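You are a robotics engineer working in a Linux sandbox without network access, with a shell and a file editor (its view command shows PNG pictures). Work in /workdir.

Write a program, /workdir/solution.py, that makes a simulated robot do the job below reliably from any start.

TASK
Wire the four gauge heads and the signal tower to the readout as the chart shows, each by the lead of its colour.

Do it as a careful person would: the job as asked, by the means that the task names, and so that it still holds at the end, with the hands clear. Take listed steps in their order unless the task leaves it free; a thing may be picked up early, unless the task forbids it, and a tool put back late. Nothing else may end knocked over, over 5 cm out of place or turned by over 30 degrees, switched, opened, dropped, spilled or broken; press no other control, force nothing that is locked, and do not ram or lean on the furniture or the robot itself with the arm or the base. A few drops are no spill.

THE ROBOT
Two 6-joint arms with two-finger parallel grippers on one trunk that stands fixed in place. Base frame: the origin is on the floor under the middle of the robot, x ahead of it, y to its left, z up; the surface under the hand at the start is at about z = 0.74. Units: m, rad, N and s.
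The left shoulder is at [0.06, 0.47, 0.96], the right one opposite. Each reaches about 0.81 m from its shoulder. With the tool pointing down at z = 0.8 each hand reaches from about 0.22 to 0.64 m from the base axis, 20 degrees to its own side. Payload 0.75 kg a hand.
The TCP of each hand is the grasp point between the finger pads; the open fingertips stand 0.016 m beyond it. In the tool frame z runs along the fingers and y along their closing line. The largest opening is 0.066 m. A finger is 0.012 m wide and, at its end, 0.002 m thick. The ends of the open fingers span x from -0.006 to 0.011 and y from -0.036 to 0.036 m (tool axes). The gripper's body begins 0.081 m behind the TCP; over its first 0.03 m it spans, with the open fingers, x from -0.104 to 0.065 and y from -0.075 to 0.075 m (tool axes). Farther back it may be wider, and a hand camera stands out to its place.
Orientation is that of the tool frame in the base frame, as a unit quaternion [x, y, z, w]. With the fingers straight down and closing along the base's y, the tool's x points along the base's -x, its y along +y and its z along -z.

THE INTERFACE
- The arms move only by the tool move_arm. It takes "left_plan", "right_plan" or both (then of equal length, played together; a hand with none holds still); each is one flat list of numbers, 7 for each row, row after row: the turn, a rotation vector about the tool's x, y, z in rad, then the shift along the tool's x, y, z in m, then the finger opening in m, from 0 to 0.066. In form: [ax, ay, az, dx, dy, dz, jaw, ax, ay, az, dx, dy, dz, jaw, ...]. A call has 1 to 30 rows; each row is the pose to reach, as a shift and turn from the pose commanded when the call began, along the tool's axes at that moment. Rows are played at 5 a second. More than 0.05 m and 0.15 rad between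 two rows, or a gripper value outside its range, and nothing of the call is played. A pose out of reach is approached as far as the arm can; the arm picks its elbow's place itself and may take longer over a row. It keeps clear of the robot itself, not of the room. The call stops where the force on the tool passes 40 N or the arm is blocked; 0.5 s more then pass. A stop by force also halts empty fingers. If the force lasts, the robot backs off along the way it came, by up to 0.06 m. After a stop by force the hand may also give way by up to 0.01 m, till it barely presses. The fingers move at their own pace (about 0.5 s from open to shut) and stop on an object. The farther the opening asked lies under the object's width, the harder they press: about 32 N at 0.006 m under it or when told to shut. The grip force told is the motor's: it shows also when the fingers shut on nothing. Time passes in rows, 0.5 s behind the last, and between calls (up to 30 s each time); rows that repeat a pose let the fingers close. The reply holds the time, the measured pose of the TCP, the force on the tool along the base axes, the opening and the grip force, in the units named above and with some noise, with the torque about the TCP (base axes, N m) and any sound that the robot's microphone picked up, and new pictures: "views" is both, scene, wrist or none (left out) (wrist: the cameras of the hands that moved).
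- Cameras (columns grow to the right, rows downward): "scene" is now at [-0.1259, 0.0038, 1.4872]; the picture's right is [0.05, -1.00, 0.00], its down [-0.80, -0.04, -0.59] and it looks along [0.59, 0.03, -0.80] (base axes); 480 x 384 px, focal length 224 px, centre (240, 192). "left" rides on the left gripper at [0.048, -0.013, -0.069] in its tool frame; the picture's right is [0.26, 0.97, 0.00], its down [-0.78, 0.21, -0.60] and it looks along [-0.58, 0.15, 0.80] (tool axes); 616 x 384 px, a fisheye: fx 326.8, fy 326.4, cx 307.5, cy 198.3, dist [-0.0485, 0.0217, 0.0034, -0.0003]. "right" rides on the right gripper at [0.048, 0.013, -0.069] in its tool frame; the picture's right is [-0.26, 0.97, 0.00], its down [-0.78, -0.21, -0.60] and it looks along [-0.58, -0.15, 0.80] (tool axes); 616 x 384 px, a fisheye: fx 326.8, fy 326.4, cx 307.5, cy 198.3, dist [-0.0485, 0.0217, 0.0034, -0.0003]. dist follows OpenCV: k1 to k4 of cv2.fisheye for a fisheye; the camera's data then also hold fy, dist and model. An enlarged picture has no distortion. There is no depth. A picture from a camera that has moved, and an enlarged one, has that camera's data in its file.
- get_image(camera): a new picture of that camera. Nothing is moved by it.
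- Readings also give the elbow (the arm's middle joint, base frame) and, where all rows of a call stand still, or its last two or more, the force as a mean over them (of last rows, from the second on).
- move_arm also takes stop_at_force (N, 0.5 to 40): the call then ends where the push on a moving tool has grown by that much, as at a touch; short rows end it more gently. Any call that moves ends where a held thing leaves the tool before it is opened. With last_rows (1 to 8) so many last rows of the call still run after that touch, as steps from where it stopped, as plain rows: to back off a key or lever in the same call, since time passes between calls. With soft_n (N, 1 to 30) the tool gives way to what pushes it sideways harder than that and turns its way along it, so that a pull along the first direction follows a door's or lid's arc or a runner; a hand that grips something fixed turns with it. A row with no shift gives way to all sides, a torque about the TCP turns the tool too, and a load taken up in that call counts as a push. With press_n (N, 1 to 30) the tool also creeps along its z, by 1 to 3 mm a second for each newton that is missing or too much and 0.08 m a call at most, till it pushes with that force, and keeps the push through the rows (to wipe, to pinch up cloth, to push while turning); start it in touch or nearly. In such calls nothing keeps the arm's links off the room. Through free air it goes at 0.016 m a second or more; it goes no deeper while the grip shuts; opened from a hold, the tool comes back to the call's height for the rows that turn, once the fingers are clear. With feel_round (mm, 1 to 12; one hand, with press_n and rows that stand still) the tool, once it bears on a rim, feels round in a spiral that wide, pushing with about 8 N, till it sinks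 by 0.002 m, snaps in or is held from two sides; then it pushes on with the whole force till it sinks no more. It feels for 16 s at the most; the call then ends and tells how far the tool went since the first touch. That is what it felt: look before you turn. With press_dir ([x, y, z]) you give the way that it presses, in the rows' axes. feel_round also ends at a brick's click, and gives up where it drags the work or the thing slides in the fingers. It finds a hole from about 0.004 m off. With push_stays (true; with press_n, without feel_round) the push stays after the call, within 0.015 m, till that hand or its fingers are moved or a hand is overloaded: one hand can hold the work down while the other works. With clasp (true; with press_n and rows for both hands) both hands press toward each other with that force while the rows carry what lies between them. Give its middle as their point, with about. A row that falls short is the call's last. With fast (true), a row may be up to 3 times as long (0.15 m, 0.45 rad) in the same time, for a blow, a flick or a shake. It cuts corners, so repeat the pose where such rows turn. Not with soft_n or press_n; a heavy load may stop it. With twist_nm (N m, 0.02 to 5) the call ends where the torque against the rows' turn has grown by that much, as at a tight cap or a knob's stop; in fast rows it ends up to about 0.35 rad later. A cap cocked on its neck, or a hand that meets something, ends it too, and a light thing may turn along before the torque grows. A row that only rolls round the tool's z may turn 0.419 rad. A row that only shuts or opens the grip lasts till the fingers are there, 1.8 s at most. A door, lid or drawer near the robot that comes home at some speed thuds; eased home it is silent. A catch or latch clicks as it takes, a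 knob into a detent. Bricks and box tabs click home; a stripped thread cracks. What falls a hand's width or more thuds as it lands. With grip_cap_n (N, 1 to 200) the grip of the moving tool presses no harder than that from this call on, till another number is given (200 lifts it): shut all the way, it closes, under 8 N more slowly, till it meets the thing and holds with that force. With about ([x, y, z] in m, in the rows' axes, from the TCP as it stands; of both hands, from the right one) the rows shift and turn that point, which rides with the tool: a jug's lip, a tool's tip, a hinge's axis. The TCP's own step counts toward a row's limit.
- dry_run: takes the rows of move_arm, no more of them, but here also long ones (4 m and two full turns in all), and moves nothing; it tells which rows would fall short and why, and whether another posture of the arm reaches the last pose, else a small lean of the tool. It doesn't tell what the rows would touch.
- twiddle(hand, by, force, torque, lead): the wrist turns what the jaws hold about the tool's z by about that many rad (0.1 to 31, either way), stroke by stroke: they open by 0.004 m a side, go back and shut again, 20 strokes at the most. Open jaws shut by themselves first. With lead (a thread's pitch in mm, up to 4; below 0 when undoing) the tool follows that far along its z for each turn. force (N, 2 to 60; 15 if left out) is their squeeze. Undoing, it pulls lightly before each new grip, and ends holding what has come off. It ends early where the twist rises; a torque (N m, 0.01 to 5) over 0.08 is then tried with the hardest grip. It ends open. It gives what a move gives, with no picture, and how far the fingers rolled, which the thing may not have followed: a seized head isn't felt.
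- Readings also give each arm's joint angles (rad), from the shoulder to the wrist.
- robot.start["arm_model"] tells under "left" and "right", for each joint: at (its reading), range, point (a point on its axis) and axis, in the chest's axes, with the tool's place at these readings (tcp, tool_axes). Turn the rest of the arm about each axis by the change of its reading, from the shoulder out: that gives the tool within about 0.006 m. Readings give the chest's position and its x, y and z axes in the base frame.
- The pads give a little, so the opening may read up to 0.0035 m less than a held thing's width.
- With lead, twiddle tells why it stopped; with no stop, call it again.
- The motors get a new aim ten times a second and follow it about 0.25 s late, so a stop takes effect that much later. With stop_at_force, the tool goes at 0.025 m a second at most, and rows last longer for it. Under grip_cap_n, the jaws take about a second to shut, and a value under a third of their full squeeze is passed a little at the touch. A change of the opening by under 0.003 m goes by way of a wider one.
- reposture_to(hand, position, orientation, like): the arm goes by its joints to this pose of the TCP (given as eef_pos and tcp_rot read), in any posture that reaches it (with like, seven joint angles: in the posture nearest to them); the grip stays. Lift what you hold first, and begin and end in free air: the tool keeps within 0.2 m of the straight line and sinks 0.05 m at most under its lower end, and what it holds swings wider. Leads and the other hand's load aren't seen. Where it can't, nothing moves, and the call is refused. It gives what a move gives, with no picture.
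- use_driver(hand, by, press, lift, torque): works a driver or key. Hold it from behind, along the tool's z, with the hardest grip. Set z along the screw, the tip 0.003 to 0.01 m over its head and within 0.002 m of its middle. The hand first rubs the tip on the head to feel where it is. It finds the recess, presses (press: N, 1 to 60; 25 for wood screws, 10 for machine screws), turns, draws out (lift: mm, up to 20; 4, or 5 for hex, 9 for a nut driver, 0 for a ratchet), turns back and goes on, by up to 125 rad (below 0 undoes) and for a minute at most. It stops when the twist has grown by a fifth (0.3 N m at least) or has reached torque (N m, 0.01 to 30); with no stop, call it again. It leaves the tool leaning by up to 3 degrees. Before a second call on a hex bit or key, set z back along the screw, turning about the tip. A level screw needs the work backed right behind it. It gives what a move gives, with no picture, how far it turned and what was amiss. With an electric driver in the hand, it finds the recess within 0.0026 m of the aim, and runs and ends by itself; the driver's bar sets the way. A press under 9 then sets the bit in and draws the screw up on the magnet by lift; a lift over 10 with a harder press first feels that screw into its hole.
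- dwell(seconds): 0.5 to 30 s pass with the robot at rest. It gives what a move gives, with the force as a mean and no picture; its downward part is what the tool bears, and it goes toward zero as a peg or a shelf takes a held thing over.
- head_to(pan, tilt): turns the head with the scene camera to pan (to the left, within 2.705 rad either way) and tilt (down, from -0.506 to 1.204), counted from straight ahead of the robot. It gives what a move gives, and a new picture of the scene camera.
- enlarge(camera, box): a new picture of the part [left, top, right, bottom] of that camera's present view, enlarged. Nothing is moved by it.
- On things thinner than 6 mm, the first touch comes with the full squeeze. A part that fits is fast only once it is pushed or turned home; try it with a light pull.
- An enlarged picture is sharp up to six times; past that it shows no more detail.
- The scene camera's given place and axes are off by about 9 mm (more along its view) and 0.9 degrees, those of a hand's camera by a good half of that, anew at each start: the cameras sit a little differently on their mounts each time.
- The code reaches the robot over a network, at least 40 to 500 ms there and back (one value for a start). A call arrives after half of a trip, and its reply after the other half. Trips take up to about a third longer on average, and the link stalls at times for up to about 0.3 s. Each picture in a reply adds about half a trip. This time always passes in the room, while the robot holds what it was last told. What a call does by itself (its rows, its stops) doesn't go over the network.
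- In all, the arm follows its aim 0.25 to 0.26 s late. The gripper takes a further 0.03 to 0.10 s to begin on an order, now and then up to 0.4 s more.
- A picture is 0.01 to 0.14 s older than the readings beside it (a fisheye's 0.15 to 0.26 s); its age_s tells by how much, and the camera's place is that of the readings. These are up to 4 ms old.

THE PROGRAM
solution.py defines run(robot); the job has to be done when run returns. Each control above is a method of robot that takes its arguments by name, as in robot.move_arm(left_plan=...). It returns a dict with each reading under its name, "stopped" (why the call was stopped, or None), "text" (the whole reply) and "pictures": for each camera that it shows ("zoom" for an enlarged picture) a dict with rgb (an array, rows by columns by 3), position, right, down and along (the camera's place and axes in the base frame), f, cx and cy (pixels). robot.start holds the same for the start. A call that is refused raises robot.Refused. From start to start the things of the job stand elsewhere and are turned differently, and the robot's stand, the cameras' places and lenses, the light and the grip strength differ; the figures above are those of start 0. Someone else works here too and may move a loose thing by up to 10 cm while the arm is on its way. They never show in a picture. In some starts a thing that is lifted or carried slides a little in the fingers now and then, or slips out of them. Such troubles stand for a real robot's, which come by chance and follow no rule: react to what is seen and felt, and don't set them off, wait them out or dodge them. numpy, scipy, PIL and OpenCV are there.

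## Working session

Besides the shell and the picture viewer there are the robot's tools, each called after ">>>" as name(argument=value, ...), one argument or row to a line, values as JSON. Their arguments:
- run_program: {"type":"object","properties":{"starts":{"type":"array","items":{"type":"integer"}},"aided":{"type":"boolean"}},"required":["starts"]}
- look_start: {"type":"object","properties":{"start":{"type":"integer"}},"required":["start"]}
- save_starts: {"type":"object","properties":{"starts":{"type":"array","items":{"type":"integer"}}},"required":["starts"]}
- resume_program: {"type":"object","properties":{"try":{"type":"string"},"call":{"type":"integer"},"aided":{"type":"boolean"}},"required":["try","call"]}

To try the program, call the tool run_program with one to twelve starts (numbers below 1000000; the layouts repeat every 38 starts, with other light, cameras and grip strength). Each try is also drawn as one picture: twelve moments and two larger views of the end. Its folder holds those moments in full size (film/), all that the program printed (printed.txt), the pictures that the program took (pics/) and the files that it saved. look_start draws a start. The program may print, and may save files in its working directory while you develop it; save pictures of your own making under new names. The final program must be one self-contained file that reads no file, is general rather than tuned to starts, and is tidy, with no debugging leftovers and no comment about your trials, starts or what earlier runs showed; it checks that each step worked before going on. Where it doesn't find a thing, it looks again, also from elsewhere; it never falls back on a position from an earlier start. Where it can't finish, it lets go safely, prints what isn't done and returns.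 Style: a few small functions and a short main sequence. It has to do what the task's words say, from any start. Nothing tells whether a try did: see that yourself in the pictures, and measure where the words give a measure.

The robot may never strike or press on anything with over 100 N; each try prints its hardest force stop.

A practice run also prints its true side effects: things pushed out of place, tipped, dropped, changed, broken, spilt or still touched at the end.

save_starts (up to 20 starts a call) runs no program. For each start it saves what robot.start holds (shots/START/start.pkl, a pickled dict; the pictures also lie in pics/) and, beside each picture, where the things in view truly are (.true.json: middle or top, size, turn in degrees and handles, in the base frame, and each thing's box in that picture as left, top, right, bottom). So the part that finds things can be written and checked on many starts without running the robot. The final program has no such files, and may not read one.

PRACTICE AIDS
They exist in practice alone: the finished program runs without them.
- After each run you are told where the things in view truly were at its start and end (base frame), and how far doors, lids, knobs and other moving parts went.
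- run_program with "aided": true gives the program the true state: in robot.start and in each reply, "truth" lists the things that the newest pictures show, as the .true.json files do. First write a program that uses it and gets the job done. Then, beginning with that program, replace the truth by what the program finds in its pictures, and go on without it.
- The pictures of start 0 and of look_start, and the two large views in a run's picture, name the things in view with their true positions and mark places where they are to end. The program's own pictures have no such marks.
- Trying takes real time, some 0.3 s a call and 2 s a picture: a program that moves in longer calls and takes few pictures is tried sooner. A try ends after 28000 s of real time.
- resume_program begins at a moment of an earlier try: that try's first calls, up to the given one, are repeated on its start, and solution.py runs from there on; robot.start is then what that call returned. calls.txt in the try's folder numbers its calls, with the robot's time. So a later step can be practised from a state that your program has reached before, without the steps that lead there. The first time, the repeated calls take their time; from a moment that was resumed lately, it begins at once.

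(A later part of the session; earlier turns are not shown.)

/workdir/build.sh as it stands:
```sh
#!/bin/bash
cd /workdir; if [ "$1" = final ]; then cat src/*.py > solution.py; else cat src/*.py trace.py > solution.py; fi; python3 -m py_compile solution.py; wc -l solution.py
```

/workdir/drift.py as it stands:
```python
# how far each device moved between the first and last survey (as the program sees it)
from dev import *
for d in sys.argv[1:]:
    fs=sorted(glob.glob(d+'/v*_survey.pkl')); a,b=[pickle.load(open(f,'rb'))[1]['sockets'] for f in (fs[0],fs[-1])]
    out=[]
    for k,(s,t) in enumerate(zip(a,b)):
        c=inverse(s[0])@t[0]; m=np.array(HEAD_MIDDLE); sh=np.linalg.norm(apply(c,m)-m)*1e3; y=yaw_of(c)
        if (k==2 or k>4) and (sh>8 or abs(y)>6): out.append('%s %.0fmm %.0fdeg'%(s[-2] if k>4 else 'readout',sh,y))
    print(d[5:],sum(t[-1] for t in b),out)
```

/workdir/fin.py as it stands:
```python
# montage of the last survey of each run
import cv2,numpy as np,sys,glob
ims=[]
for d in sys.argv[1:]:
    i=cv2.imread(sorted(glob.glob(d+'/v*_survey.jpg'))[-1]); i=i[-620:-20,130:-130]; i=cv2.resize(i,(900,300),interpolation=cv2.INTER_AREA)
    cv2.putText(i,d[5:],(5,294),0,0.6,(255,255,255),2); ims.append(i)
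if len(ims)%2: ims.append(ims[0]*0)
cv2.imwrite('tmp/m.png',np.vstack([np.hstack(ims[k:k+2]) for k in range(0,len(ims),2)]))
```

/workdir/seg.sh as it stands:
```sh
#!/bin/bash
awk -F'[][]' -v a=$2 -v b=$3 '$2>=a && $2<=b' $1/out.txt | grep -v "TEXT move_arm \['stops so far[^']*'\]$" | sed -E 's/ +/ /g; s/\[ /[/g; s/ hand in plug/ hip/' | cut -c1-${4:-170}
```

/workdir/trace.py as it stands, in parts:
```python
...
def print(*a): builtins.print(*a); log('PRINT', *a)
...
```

View /workdir/tmp/m.png

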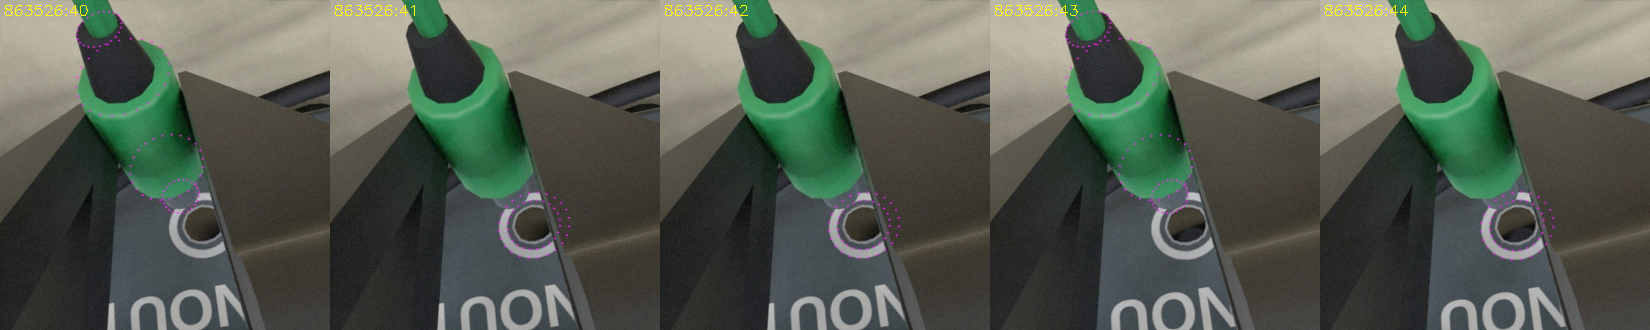

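```bash
cd /workdir && cat sh.py; ls runs/036_start863526 | head -5; ls runs/036_start863526/film | head -20; python3 - <<'E'
import cv2,glob,numpy as np
ims=[]
for n in (36,90):
    f=glob.glob(f'runs/036_start863526/**/v{n:03d}*',recursive=True)[0]
    im=cv2.imread(f); print(f,im.shape)
    h,w=im.shape[:2]
    ims.append(im[:, int(w*0.5):int(w*0.95)])
H=min(i.shape[0] for i in ims)
cv2.imwrite('tmp/m.png',np.hstack([i[:H] for i in ims]))
E
```

```text
# sh.py RUN_START n n n ... : logged pictures by number (surveys wide, close views square)
import sys,glob,cv2,numpy as np
r,s=sys.argv[1].split('_'); H=330; row=[];rows=[]
for n in sys.argv[2:]:
    if '_' in n: r,s=n.split('_'); continue
    f=glob.glob('runs/%s_start%s/v%03d_*.jpg'%(r,s,int(n)))[0]; im=cv2.imread(f)
    if im.shape[1]>700: h,w=im.shape[:2]; im=im[max(0,h-800):h-40,max(0,w//2-760):w//2+760]
    im=cv2.resize(im,(im.shape[1]*H//im.shape[0],H),interpolation=cv2.INTER_AREA); im=(255*(im/255)**.75).astype('u1'); cv2.putText(im,s+':'+n,(3,15),0,.5,(0,255,255))
    if sum(x.shape[1] for x in row)+im.shape[1]>1700: rows.append(row); row=[]
    row.append(im)
rows=[np.hstack(r) for r in rows+[row]]; W=max(r.shape[1] for r in rows)
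cv2.imwrite('tmp/m.png',np.vstack([np.pad(r,((0,0),(0,W-r.shape[1]),(0,0))) for r in rows]))
calls.txt
film
film.png
out.txt
pics
00_0s.png
01_48s.png
02_108s.png
03_180s.png
04_277s.png
05_373s.png
06_500s.png
07_619s.png
08_729s.png
09_817s.png
10_899s.png
11_1002s.pngTraceback (most recent call last):
  File "<stdin>", line 5, in <module>
AttributeError: 'NoneType' object has no attribute 'shape'
```

View /workdir/tmp/m.png

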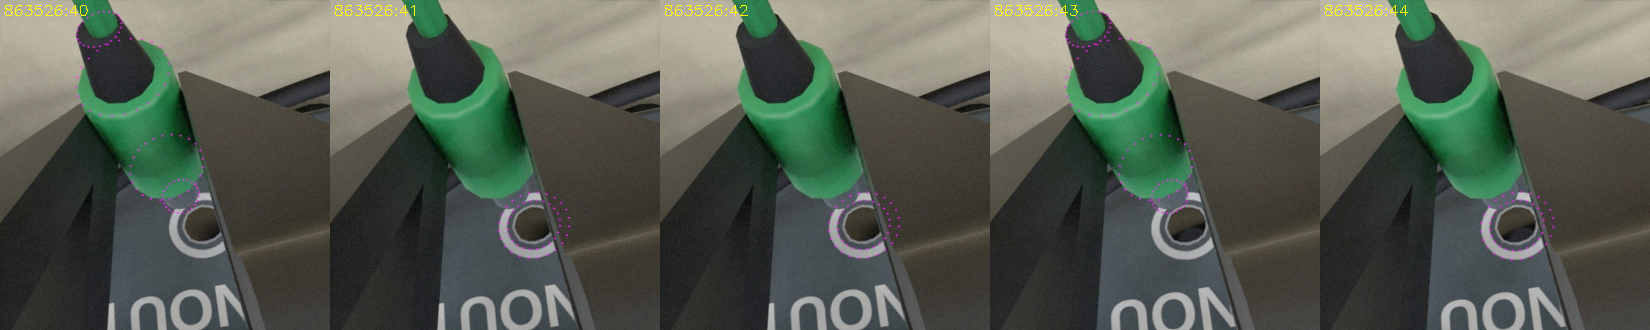

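```bash
cd /workdir && python3 - <<'E'
import cv2,glob,numpy as np
ims=[]
for n in (36,90):
    f=glob.glob(f'runs/036_start863526/v{n:03d}*.jpg')[0]
    im=cv2.imread(f); print(f,im.shape)
    h,w=im.shape[:2]
    ims.append((255*(im[max(0,h-800):h-40, int(w*0.5):int(w*0.5)+700]/255)**.7).astype('u1'))
H=min(i.shape[0] for i in ims)
cv2.imwrite('tmp/m.png',np.hstack([i[:H] for i in ims]))
E
./seg.sh runs/036_start863526 476 483 200
```

```text
runs/036_start863526/v036_survey.jpg (768, 1920, 3)
runs/036_start863526/v090_survey.jpg (768, 1920, 3)
[476] go r 1 (478.1 -281.7 764.4 y-6.2 r0.0 t28.8) err [0.5 0.7 0.7] F [-1.9, -1.9, 2.3] 0.0137 
[477] plug v097_green.jpg (496.7 -283.5 770.1 y-5.9 r-0.2 t0.1) d (-0.0 0.0 -0.1 y-0.0 r-0.0 t-0.2) f 0.78 hip (-18.2 0.7 -4.9 y-0.1 r0.0 t29.0)
[477] ring2 v098_ring.jpg (519.9 -286.2 768.9 y-6.0 r0.0 t-0.0) d (-0.2 0.0 0.1 y0.1 r0.0 t-0.0) f 0.60
[478] go r 1 (481.9 -282.2 764.6 y-6.1 r0.0 t29.0) err [1.3 1.3 1.5] F [-2.6, -1.9, 1.5] 0.0137 
[479] go r 1 (485.9 -282.6 764.6 y-6.1 r0.0 t29.0) err [0.2 0.7 0.6] F [-3.3, -1.9, 0.7] 0.0137 
[480] go r 6 (496.8 -283.7 764.6 y-6.1 r0.0 t29.0) err [-2.9 0.6 -0.6] F [-8.0, -2.4, 3.4] 0.0137 
[480] ENTER True (-7.9 -0.5 -0.2 y-0.5 r-0.2 t-0.5)
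[481] go r 2 (501.8 -284.0 764.0 y-6.5 r-0.2 t28.5) err [-1.3 0.1 -0.3] F [-10.6, -0.6, 3.7] 0.0137 push 7
[482] TEXT move_arm ['heard: snap']
[482] go r 2 (501.8 -284.0 764.0 y-6.5 r-0.2 t28.5) err [-0.3 -0.2 -0.1] F [-9.7, 2.0, 0.3] 0.0137 push 10
[482] HOME green 2 right (-0.2 -0.7 -0.3 y-0.5 r-0.5 t-0.7) True 2 [-9.7, 2.0, 0.3]
[483] go r 1 (501.5 -284.2 763.9 y-6.6 r-0.5 t28.3) err [0.1 0.4 0. ] F [0.3, 0.3, 0.6] 0.0137 
```

View /workdir/tmp/m.png

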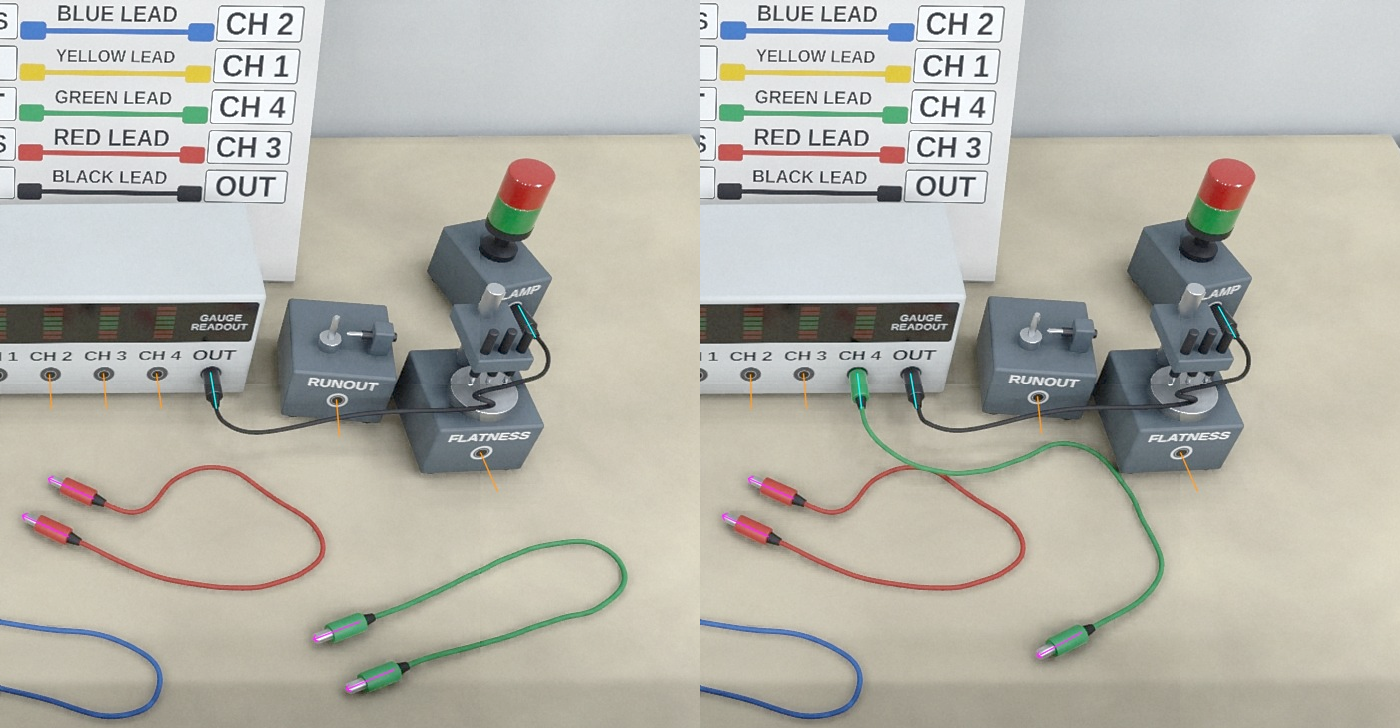

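```bash
cd /workdir && ./build.sh && python3 -c "
import random
random.seed(3737)
print([l+38*random.randrange(1000,26000) for l in (23,25,27,28,29,30,31,33,36,37)])"
```

```text
1985 solution.py
[556381, 299047, 104299, 390478, 331883, 336482, 136223, 921647, 348078, 678147]
```

>>> run_program(
  starts=[556381,299047,104299,390478,331883,336482,136223,921647,348078,678147],
)

```text
start 556381: the program ran to its end; ended at 515 s after 396 calls; force stops 0; side effects: none; picture: runs/037_start556381/film.png
truly, at the start (base frame, m): blue lead middle [0.27, 0.031, 0.743]; blue plug middle [0.243, 0.14, 0.747], turned -153.0 degrees; blue plug middle [0.281, 0.161, 0.747], turned 35.0 degrees; yellow lead middle [0.237, 0.413, 0.743]; yellow plug middle [0.248, 0.277, 0.747], turned 19.0 degrees; yellow plug middle [0.29, 0.287, 0.747], turned -169.0 degrees; green lead middle [0.304, -0.207, 0.744]; green plug middle [0.258, -0.077, 0.747], turned 12.0 degrees; green plug middle [0.302, -0.073, 0.747], turned 3.0 degrees; red lead middle [0.374, 0.113, 0.743]; red plug middle [0.342, 0.245, 0.747], turned 179.0 degrees; red plug middle [0.385, 0.249, 0.747], turned 178.0 degrees; black lead middle [0.334, -0.184, 0.743]; black plug middle [0.343, -0.049, 0.747], turned -1.0 degrees; black plug middle [0.386, -0.058, 0.747], turned 42.0 degrees; runout head middle [0.478, -0.076, 0.787], turned -80.0 degrees
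truly, at the end (base frame, m): blue lead middle [0.362, 0.312, 0.754]; blue plug middle [0.481, 0.447, 0.771], turned -96.0 degrees; blue plug middle [0.466, 0.161, 0.77], turned -92.0 degrees; yellow lead middle [0.378, 0.296, 0.752]; yellow plug middle [0.509, 0.331, 0.77], turned -99.0 degrees; yellow plug middle [0.466, 0.207, 0.77], turned -84.0 degrees; green lead middle [0.317, 0.001, 0.754]; green plug middle [0.468, 0.069, 0.77], turned 91.0 degrees; green plug middle [0.421, -0.086, 0.77], turned -98.0 degrees; red lead middle [0.399, -0.044, 0.767]; red plug middle [0.52, -0.196, 0.77], turned 88.0 degrees; red plug middle [0.467, 0.115, 0.77], turned 97.0 degrees; black lead middle [0.408, -0.159, 0.759]; black plug middle [0.487, -0.301, 0.77], turned -96.0 degrees; black plug middle [0.468, 0.023, 0.77], turned 92.0 degrees; thickness head middle [0.539, 0.446, 0.815], turned -92.0 degrees

start 299047: the program ran to its end; ended at 756 s after 461 calls; force stops 0; side effects: none; picture: runs/037_start299047/film.png
truly, at the start (base frame, m): blue lead middle [0.322, -0.088, 0.743]; blue plug middle [0.266, 0.036, 0.747], turned -172.0 degrees; blue plug middle [0.308, 0.047, 0.747], turned 36.0 degrees; yellow lead middle [0.523, 0.406, 0.743]; yellow plug middle [0.452, 0.289, 0.747], turned -17.0 degrees; yellow plug middle [0.492, 0.273, 0.747], turned 155.0 degrees; green lead middle [0.335, -0.286, 0.743]; green plug middle [0.295, -0.155, 0.747], turned 172.0 degrees; green plug middle [0.339, -0.15, 0.747], turned 11.0 degrees; red lead middle [0.447, -0.038, 0.743]; red plug middle [0.399, 0.08, 0.747], turned -155.0 degrees; red plug middle [0.438, 0.101, 0.747], turned -163.0 degrees; black lead middle [0.375, -0.356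, 0.744]; black plug middle [0.415, -0.228, 0.747], turned 160.0 degrees; black plug middle [0.457, -0.244, 0.748], turned 152.0 degrees; gauge readout middle [0.55, 0.007, 0.8], turned -94.0 degrees
truly, at the end (base frame, m): blue lead middle [0.407, 0.234, 0.776]; blue plug middle [0.537, 0.368, 0.77], turned -109.0 degrees; blue plug middle [0.481, 0.058, 0.77], turned -96.0 degrees; yellow lead middle [0.403, 0.196, 0.763]; yellow plug middle [0.484, 0.103, 0.77], turned 80.0 degrees; yellow plug middle [0.541, 0.207, 0.77], turned 97.0 degrees; green lead middle [0.439, -0.177, 0.755]; green plug middle [0.474, -0.034, 0.77], turned -93.0 degrees; red lead middle [0.413, -0.151, 0.763]; red plug middle [0.477, 0.011, 0.77], turned 88.0 degrees; red plug middle [0.487, -0.312, 0.769], turned 91.0 degrees; black lead middle [0.405, -0.239, 0.757]; black plug middle [0.471, -0.08, 0.77], turned 86.0 degrees; black plug middle [0.502, -0.405, 0.77], turned 88.0 degrees; signal tower middle [0.559, -0.408, 0.814], turned -92.0 degrees; flatness head middle [0.545, -0.305, 0.81], turned -83.0 degrees
Looking again: the red plug did not click.

start 104299: the program ran to its end; ended at 668 s after 397 calls; force stops 0; side effects: none; picture: runs/037_start104299/film.png
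truly, at the start (base frame, m): blue lead middle [0.228, -0.044, 0.743]; blue plug middle [0.244, 0.091, 0.747], turned 159.0 degrees; blue plug middle [0.286, 0.079, 0.747], turned -5.0 degrees; yellow lead middle [0.379, 0.314, 0.743]; yellow plug middle [0.394, 0.179, 0.747], turned 21.0 degrees; yellow plug middle [0.436, 0.19, 0.747], turned -167.0 degrees; green lead middle [0.336, -0.456, 0.745]; green plug middle [0.31, -0.322, 0.747], turned -177.0 degrees; green plug middle [0.353, -0.322, 0.748], turned -173.0 degrees; red lead middle [0.375, -0.077, 0.743]; red plug middle [0.333, 0.053, 0.747], turned -177.0 degrees; red plug middle [0.377, 0.059, 0.747], turned -179.0 degrees; black lead middle [0.342, -0.363, 0.743]; black plug middle [0.384, -0.233, 0.747], turned 149.0 degrees; black plug middle [0.423, -0.253, 0.747], turned 139.0 degrees; flatness head middle [0.547, -0.359, 0.81], turned -90.0 degrees
truly, at the end (base frame, m): blue lead middle [0.371, 0.162, 0.756]; blue plug middle [0.462, 0.314, 0.77], turned -101.0 degrees; blue plug middle [0.492, 0.006, 0.77], turned 90.0 degrees; yellow lead middle [0.366, 0.138, 0.752]; yellow plug middle [0.497, 0.051, 0.77], turned 88.0 degrees; yellow plug middle [0.49, 0.196, 0.77], turned -90.0 degrees; green lead middle [0.338, -0.15, 0.757]; green plug middle [0.483, -0.086, 0.77], turned -97.0 degrees; green plug middle [0.452, -0.233, 0.77], turned -107.0 degrees; red lead middle [0.399, -0.197, 0.766]; red plug middle [0.489, -0.359, 0.77], turned -94.0 degrees; red plug middle [0.487, -0.04, 0.77], turned -97.0 degrees; black lead middle [0.359, -0.291, 0.753]; black plug middle [0.478, -0.131, 0.77], turned -96.0 degrees; black plug middle [0.433, -0.458, 0.77], turned 95.0 degrees; signal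 tower middle [0.492, -0.454, 0.814], turned -86.0 degrees

start 390478: the program ran to its end; ended at 601 s after 396 calls; force stops 0; side effects: none; picture: runs/037_start390478/film.png
truly, at the start (base frame, m): blue lead middle [0.248, 0.013, 0.742]; blue plug middle [0.293, 0.141, 0.747], turned -28.0 degrees; blue plug middle [0.331, 0.12, 0.747], turned -28.0 degrees; yellow lead middle [0.389, 0.358, 0.743]; yellow plug middle [0.367, 0.223, 0.747], turned 5.0 degrees; yellow plug middle [0.411, 0.223, 0.747], turned 177.0 degrees; green lead middle [0.345, -0.316, 0.743]; green plug middle [0.291, -0.19, 0.747], turned 26.0 degrees; green plug middle [0.334, -0.181, 0.747], turned 13.0 degrees; red lead middle [0.405, -0.101, 0.743]; red plug middle [0.377, 0.032, 0.747], turned 170.0 degrees; red plug middle [0.421, 0.034, 0.747], turned 172.0 degrees; black lead middle [0.419, -0.357, 0.744]; black plug middle [0.395, -0.223, 0.747], turned -179.0 degrees; black plug middle [0.439, -0.223, 0.747], turned -180.0 degrees; runout head middle [0.535, -0.183, 0.787], turned -83.0 degrees
truly, at the end (base frame, m): blue lead middle [0.454, 0.233, 0.765]; blue plug middle [0.622, 0.353, 0.77], turned -92.0 degrees; blue plug middle [0.491, 0.065, 0.77], turned -104.0 degrees; yellow lead middle [0.358, 0.194, 0.752]; yellow plug middle [0.496, 0.111, 0.77], turned -93.0 degrees; yellow plug middle [0.474, 0.253, 0.77], turned 57.0 degrees; green lead middle [0.399, -0.164, 0.771]; green plug middle [0.482, -0.027, 0.77], turned -98.0 degrees; green plug middle [0.476, -0.19, 0.77], turned 117.0 degrees; red lead middle [0.417, -0.149, 0.769]; red plug middle [0.528, -0.304, 0.77], turned -95.0 degrees; red plug middle [0.486, 0.019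, 0.77], turned 87.0 degrees; black lead middle [0.437, -0.257, 0.754]; black plug middle [0.469, -0.402, 0.77], turned -87.0 degrees; black plug middle [0.477, -0.072, 0.77], turned 86.0 degrees; signal tower middle [0.527, -0.398, 0.814], turned -86.0 degrees

start 331883: the program ran to its end; ended at 502 s after 424 calls; force stops 0; side effects: none; picture: runs/037_start331883/film.png
truly, at the start (base frame, m): blue lead middle [0.31, -0.167, 0.743]; blue plug middle [0.312, -0.044, 0.747], turned 161.0 degrees; blue plug middle [0.354, -0.056, 0.747], turned -11.0 degrees; yellow lead middle [0.406, 0.285, 0.743]; yellow plug middle [0.435, 0.151, 0.747], turned 26.0 degrees; yellow plug middle [0.475, 0.167, 0.747], turned -162.0 degrees; green lead middle [0.248, -0.39, 0.742]; green plug middle [0.287, -0.259, 0.747], turned -24.0 degrees; green plug middle [0.327, -0.279, 0.747], turned -26.0 degrees; red lead middle [0.449, -0.138, 0.743]; red plug middle [0.428, -0.004, 0.747], turned 174.0 degrees; red plug middle [0.472, -0.004, 0.747], turned 172.0 degrees; black lead middle [0.372, -0.422, 0.743]; black plug middle [0.386, -0.287, 0.747], turned 160.0 degrees; black plug middle [0.428, -0.298, 0.747], turned -10.0 degrees; runout head middle [0.541, -0.292, 0.787], turned -99.0 degrees
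truly, at the end (base frame, m): blue lead middle [0.401, 0.116, 0.757]; blue plug middle [0.491, 0.282, 0.771], turned 103.0 degrees; blue plug middle [0.521, -0.036, 0.77], turned -107.0 degrees; yellow lead middle [0.389, 0.056, 0.752]; yellow plug middle [0.529, 0.01, 0.77], turned 72.0 degrees; yellow plug middle [0.51, 0.124, 0.77], turned -35.0 degrees; green lead middle [0.394, -0.227, 0.757]; green plug middle [0.504, -0.126, 0.77], turned -100.0 degrees; green plug middle [0.484, -0.282, 0.77], turned -99.0 degrees; red lead middle [0.444, -0.231, 0.764]; red plug middle [0.513, -0.081, 0.77], turned -103.0 degrees; red plug middle [0.517, -0.398, 0.77], turned 81.0 degrees; black lead middle [0.449, -0.349, 0.757]; black plug middle [0.501, -0.5, 0.77], turned -92.0 degrees; black plug middle [0.497, -0.171, 0.77], turned 81.0 degrees; signal tower middle [0.56, -0.5, 0.814], turned -90.0 degrees

start 336482: the program ran to its end; ended at 609 s after 483 calls; force stops 0; side effects: none; picture: runs/037_start336482/film.png
truly, at the start (base frame, m): blue lead middle [0.31, -0.113, 0.743]; blue plug middle [0.283, 0.02, 0.747], turned 177.0 degrees; blue plug middle [0.327, 0.022, 0.747], turned 14.0 degrees; yellow lead middle [0.428, 0.277, 0.743]; yellow plug middle [0.455, 0.144, 0.747], turned 25.0 degrees; yellow plug middle [0.495, 0.159, 0.747], turned -162.0 degrees; green lead middle [0.343, -0.484, 0.743]; green plug middle [0.302, -0.354, 0.747], turned -177.0 degrees; green plug middle [0.346, -0.348, 0.747], turned 14.0 degrees; red lead middle [0.43, -0.229, 0.743]; red plug middle [0.378, -0.103, 0.747], turned -174.0 degrees; red plug middle [0.421, -0.093, 0.747], turned -172.0 degrees; black lead middle [0.441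, -0.413, 0.743]; black plug middle [0.439, -0.277, 0.747], turned 167.0 degrees; black plug middle [0.484, -0.283, 0.747], turned -1.0 degrees; flatness head middle [0.574, -0.404, 0.81], turned -87.0 degrees
truly, at the end (base frame, m): blue lead middle [0.451, 0.097, 0.763]; blue plug middle [0.521, -0.05, 0.77], turned -91.0 degrees; blue plug middle [0.523, 0.26, 0.769], turned -62.0 degrees; yellow lead middle [0.401, 0.036, 0.752]; yellow plug middle [0.518, -0.004, 0.77], turned 95.0 degrees; yellow plug middle [0.544, 0.094, 0.77], turned 105.0 degrees; green lead middle [0.402, -0.251, 0.754]; green plug middle [0.527, -0.142, 0.77], turned -84.0 degrees; red lead middle [0.449, -0.273, 0.758]; red plug middle [0.524, -0.096, 0.77], turned -88.0 degrees; black lead middle [0.477, -0.36, 0.756]; black plug middle [0.531, -0.188, 0.77], turned 94.0 degrees; black plug middle [0.628, -0.485, 0.77], turned 101.0 degrees; finger cot jar middle [0.315, 0.785, 0.769], turned -90.0 degrees; flatness head middle [0.574, -0.404, 0.81], turned -87.0 degrees; dusting brush middle [0.39, 0.82, 0.787], turned -90.0 degrees
Looking again: something holds the blue plug back.

start 136223: the program ran to its end; ended at 684 s after 422 calls; force stops 0; side effects: none; picture: runs/037_start136223/film.png
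truly, at the start (base frame, m): blue lead middle [0.319, -0.029, 0.743]; blue plug middle [0.309, 0.072, 0.747], turned -176.0 degrees; blue plug middle [0.353, 0.077, 0.747], turned 12.0 degrees; yellow lead middle [0.355, 0.324, 0.743]; yellow plug middle [0.306, 0.196, 0.747], turned -7.0 degrees; yellow plug middle [0.349, 0.187, 0.747], turned 165.0 degrees; green lead middle [0.292, -0.246, 0.743]; green plug middle [0.3, -0.106, 0.748], turned 157.0 degrees; green plug middle [0.343, -0.124, 0.747], turned -7.0 degrees; red lead middle [0.465, -0.049, 0.743]; red plug middle [0.405, 0.073, 0.747], turned 59.0 degrees; red plug middle [0.448, 0.086, 0.747], turned -164.0 degrees; black lead middle [0.368, -0.262, 0.743]; black plug middle [0.385, -0.135, 0.747], turned 157.0 degrees; black plug middle [0.432, -0.133, 0.747], turned 153.0 degrees; gauge readout middle [0.576, 0.053, 0.8], turned -97.0 degrees
truly, at the end (base frame, m): blue lead middle [0.432, 0.229, 0.775]; blue plug middle [0.509, 0.108, 0.77], turned -108.0 degrees; blue plug middle [0.483, 0.391, 0.77], turned 143.0 degrees; yellow lead middle [0.426, 0.284, 0.755]; yellow plug middle [0.486, 0.284, 0.77], turned -87.0 degrees; yellow plug middle [0.514, 0.154, 0.77], turned -91.0 degrees; green lead middle [0.415, -0.101, 0.782]; green plug middle [0.498, 0.016, 0.77], turned 84.0 degrees; green plug middle [0.47, -0.137, 0.771], turned -99.0 degrees; red lead middle [0.466, -0.103, 0.76]; red plug middle [0.504, -0.243, 0.77], turned 89.0 degrees; red plug middle [0.503, 0.062, 0.77], turned 89.0 degrees; black lead middle [0.434, -0.207, 0.758]; black plug middle [0.492, -0.029, 0.77], turned 85.0 degrees; thickness head middle [0.539, 0.406, 0.815], turned -75.0 degrees; signal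 tower middle [0.563, -0.352, 0.814], turned -84.0 degrees
Looking again: the red plug cannot be pushed in as it is held.

start 921647: the program ran to its end; ended at 949 s after 516 calls; force stops 0; side effects: none; picture: runs/037_start921647/film.png
truly, at the start (base frame, m): blue lead middle [0.277, -0.112, 0.743]; blue plug middle [0.31, 0.02, 0.747], turned 152.0 degrees; blue plug middle [0.35, 0.003, 0.747], turned -13.0 degrees; yellow lead middle [0.41, 0.336, 0.743]; yellow plug middle [0.336, 0.221, 0.747], turned -19.0 degrees; yellow plug middle [0.376, 0.204, 0.747], turned 154.0 degrees; green lead middle [0.344, -0.393, 0.743]; green plug middle [0.32, -0.259, 0.747], turned 174.0 degrees; green plug middle [0.364, -0.259, 0.747], turned 9.0 degrees; red lead middle [0.46, -0.03, 0.743]; red plug middle [0.412, 0.097, 0.747], turned 39.0 degrees; red plug middle [0.455, 0.106, 0.747], turned 40.0 degrees; black lead middle [0.435, -0.327, 0.743]; black plug middle [0.412, -0.2, 0.747], turned -169.0 degrees; black plug middle [0.454, -0.19, 0.747], turned 15.0 degrees; gauge readout middle [0.563, 0.019, 0.8], turned -89.0 degrees
truly, at the end (base frame, m): blue lead middle [0.409, 0.234, 0.758]; blue plug middle [0.534, 0.379, 0.77], turned -111.0 degrees; blue plug middle [0.488, 0.064, 0.769], turned 83.0 degrees; yellow lead middle [0.359, 0.198, 0.751]; yellow plug middle [0.488, 0.11, 0.77], turned -87.0 degrees; yellow plug middle [0.485, 0.255, 0.77], turned -103.0 degrees; green lead middle [0.37, -0.137, 0.752]; green plug middle [0.49, -0.028, 0.77], turned -89.0 degrees; green plug middle [0.496, -0.198, 0.77], turned -79.0 degrees; red lead middle [0.423, -0.145, 0.766]; red plug middle [0.49, 0.018, 0.77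], turned 91.0 degrees; red plug middle [0.454, -0.296, 0.77], turned -96.0 degrees; black lead middle [0.463, -0.205, 0.751]; black plug middle [0.49, -0.074, 0.77], turned 91.0 degrees; flatness head middle [0.513, -0.302, 0.81], turned -96.0 degrees; thickness head middle [0.59, 0.366, 0.815], turned -104.0 degrees

start 348078: the program ran to its end; ended at 638 s after 419 calls; force stops 0; side effects: none; picture: runs/037_start348078/film.png
truly, at the start (base frame, m): blue lead middle [0.277, -0.055, 0.743]; blue plug middle [0.235, 0.074, 0.747], turned -176.0 degrees; blue plug middle [0.278, 0.081, 0.747], turned 20.0 degrees; yellow lead middle [0.433, 0.314, 0.743]; yellow plug middle [0.354, 0.202, 0.747], turned -21.0 degrees; yellow plug middle [0.393, 0.183, 0.747], turned 151.0 degrees; green lead middle [0.303, -0.371, 0.743]; green plug middle [0.252, -0.245, 0.747], turned -172.0 degrees; green plug middle [0.295, -0.235, 0.747], turned 18.0 degrees; red lead middle [0.41, -0.102, 0.743]; red plug middle [0.338, 0.014, 0.747], turned -164.0 degrees; red plug middle [0.379, 0.031, 0.747], turned -165.0 degrees; black lead middle [0.429, -0.36, 0.743]; black plug middle [0.398, -0.228, 0.747], turned 179.0 degrees; black plug middle [0.442, -0.225, 0.747], turned 9.0 degrees; gauge readout middle [0.544, -0.027, 0.8], turned -73.0 degrees
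truly, at the end (base frame, m): blue lead middle [0.408, 0.149, 0.768]; blue plug middle [0.461, -0.004, 0.77], turned -75.0 degrees; blue plug middle [0.512, 0.306, 0.769], turned -81.0 degrees; yellow lead middle [0.323, 0.101, 0.751]; yellow plug middle [0.447, 0.039, 0.77], turned -76.0 degrees; yellow plug middle [0.456, 0.174, 0.77], turned 5.0 degrees; green lead middle [0.405, -0.223, 0.757]; green plug middle [0.488, -0.093, 0.77], turned -72.0 degrees; green plug middle [0.511, -0.225, 0.77], turned -115.0 degrees; red lead middle [0.42, -0.213, 0.76]; red plug middle [0.474, -0.049, 0.77], turned -74.0 degrees; red plug middle [0.474, -0.36, 0.77], turned 99.0 degrees; black lead middle [0.445, -0.325, 0.755]; black plug middle [0.483, -0.447, 0.77], turned 98.0 degrees; black plug middle [0.501, -0.136, 0.77], turned -75.0 degrees; signal tower middle [0.54, -0.452, 0.814], turned -95.0 degrees

start 678147: the program ran to its end; ended at 714 s after 545 calls; force stops 0; side effects: none; picture: runs/037_start678147/film.png
truly, at the start (base frame, m): blue lead middle [0.279, 0.095, 0.743]; blue plug middle [0.225, 0.22, 0.747], turned -170.0 degrees; blue plug middle [0.267, 0.231, 0.747], turned 26.0 degrees; yellow lead middle [0.35, 0.414, 0.743]; yellow plug middle [0.311, 0.283, 0.747], turned -2.0 degrees; yellow plug middle [0.354, 0.277, 0.747], turned 170.0 degrees; green lead middle [0.222, -0.226, 0.743]; green plug middle [0.223, -0.09, 0.747], turned 166.0 degrees; green plug middle [0.266, -0.097, 0.747], turned -4.0 degrees; red lead middle [0.398, -0.001, 0.743]; red plug middle [0.402, 0.112, 0.747], turned -163.0 degrees; red plug middle [0.443, 0.128, 0.747], turned -171.0 degrees; black lead middle [0.439, -0.161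, 0.743]; black plug middle [0.421, -0.045, 0.747], turned -155.0 degrees; black plug middle [0.46, -0.025, 0.747], turned 30.0 degrees; bore head middle [0.512, 0.293, 0.797], turned -67.0 degrees
truly, at the end (base frame, m): blue lead middle [0.358, 0.226, 0.754]; blue plug middle [0.491, 0.102, 0.77], turned 97.0 degrees; yellow lead middle [0.345, 0.187, 0.753]; yellow plug middle [0.49, 0.148, 0.77], turned -86.0 degrees; yellow plug middle [0.459, 0.271, 0.77], turned -62.0 degrees; green lead middle [0.359, -0.081, 0.754]; green plug middle [0.492, 0.01, 0.77], turned -86.0 degrees; green plug middle [0.483, -0.143, 0.77], turned -89.0 degrees; red lead middle [0.377, -0.106, 0.801]; red plug middle [0.491, 0.056, 0.77], turned 93.0 degrees; red plug middle [0.447, -0.228, 0.77], turned 83.0 degrees; black lead middle [0.423, -0.192, 0.768]; black plug middle [0.493, -0.036, 0.77], turned 91.0 degrees; thickness head middle [0.49, 0.43, 0.815], turned -60.0 degrees; bore head middle [0.512, 0.293, 0.797], turned -67.0 degrees; flatness head middle [0.505, -0.237, 0.81], turned -100.0 degrees
```

```bash
cd /workdir && python3 drift.py runs/037_*; python3 fin.py runs/037_*; for r in runs/037_*; do echo $r $(grep -c "HOME.*True" $r/out.txt) $(grep -c "MOVE" $r/out.txt) $(grep -c "SHOVE" $r/out.txt) $(grep -c "pop" $r/out.txt) $(grep -c thud $r/out.txt); done
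```

```text
037_start104299 10 []
037_start136223 10 []
037_start299047 10 []
037_start331883 10 []
037_start336482 10 ['black 33mm 14deg']
037_start348078 10 []
037_start390478 10 []
037_start556381 10 []
037_start678147 10 ['red 25mm -10deg']
037_start921647 10 ['black 16mm 9deg']
runs/037_start104299 10 10 0 0 0
runs/037_start136223 10 11 0 0 0
runs/037_start299047 10 12 0 0 0
runs/037_start331883 10 10 0 0 0
runs/037_start336482 10 11 1 0 0
runs/037_start348078 10 11 0 0 0
runs/037_start390478 10 10 0 0 0
runs/037_start556381 10 11 0 0 0
runs/037_start678147 10 11 1 0 0
runs/037_start921647 10 11 3 0 0
```

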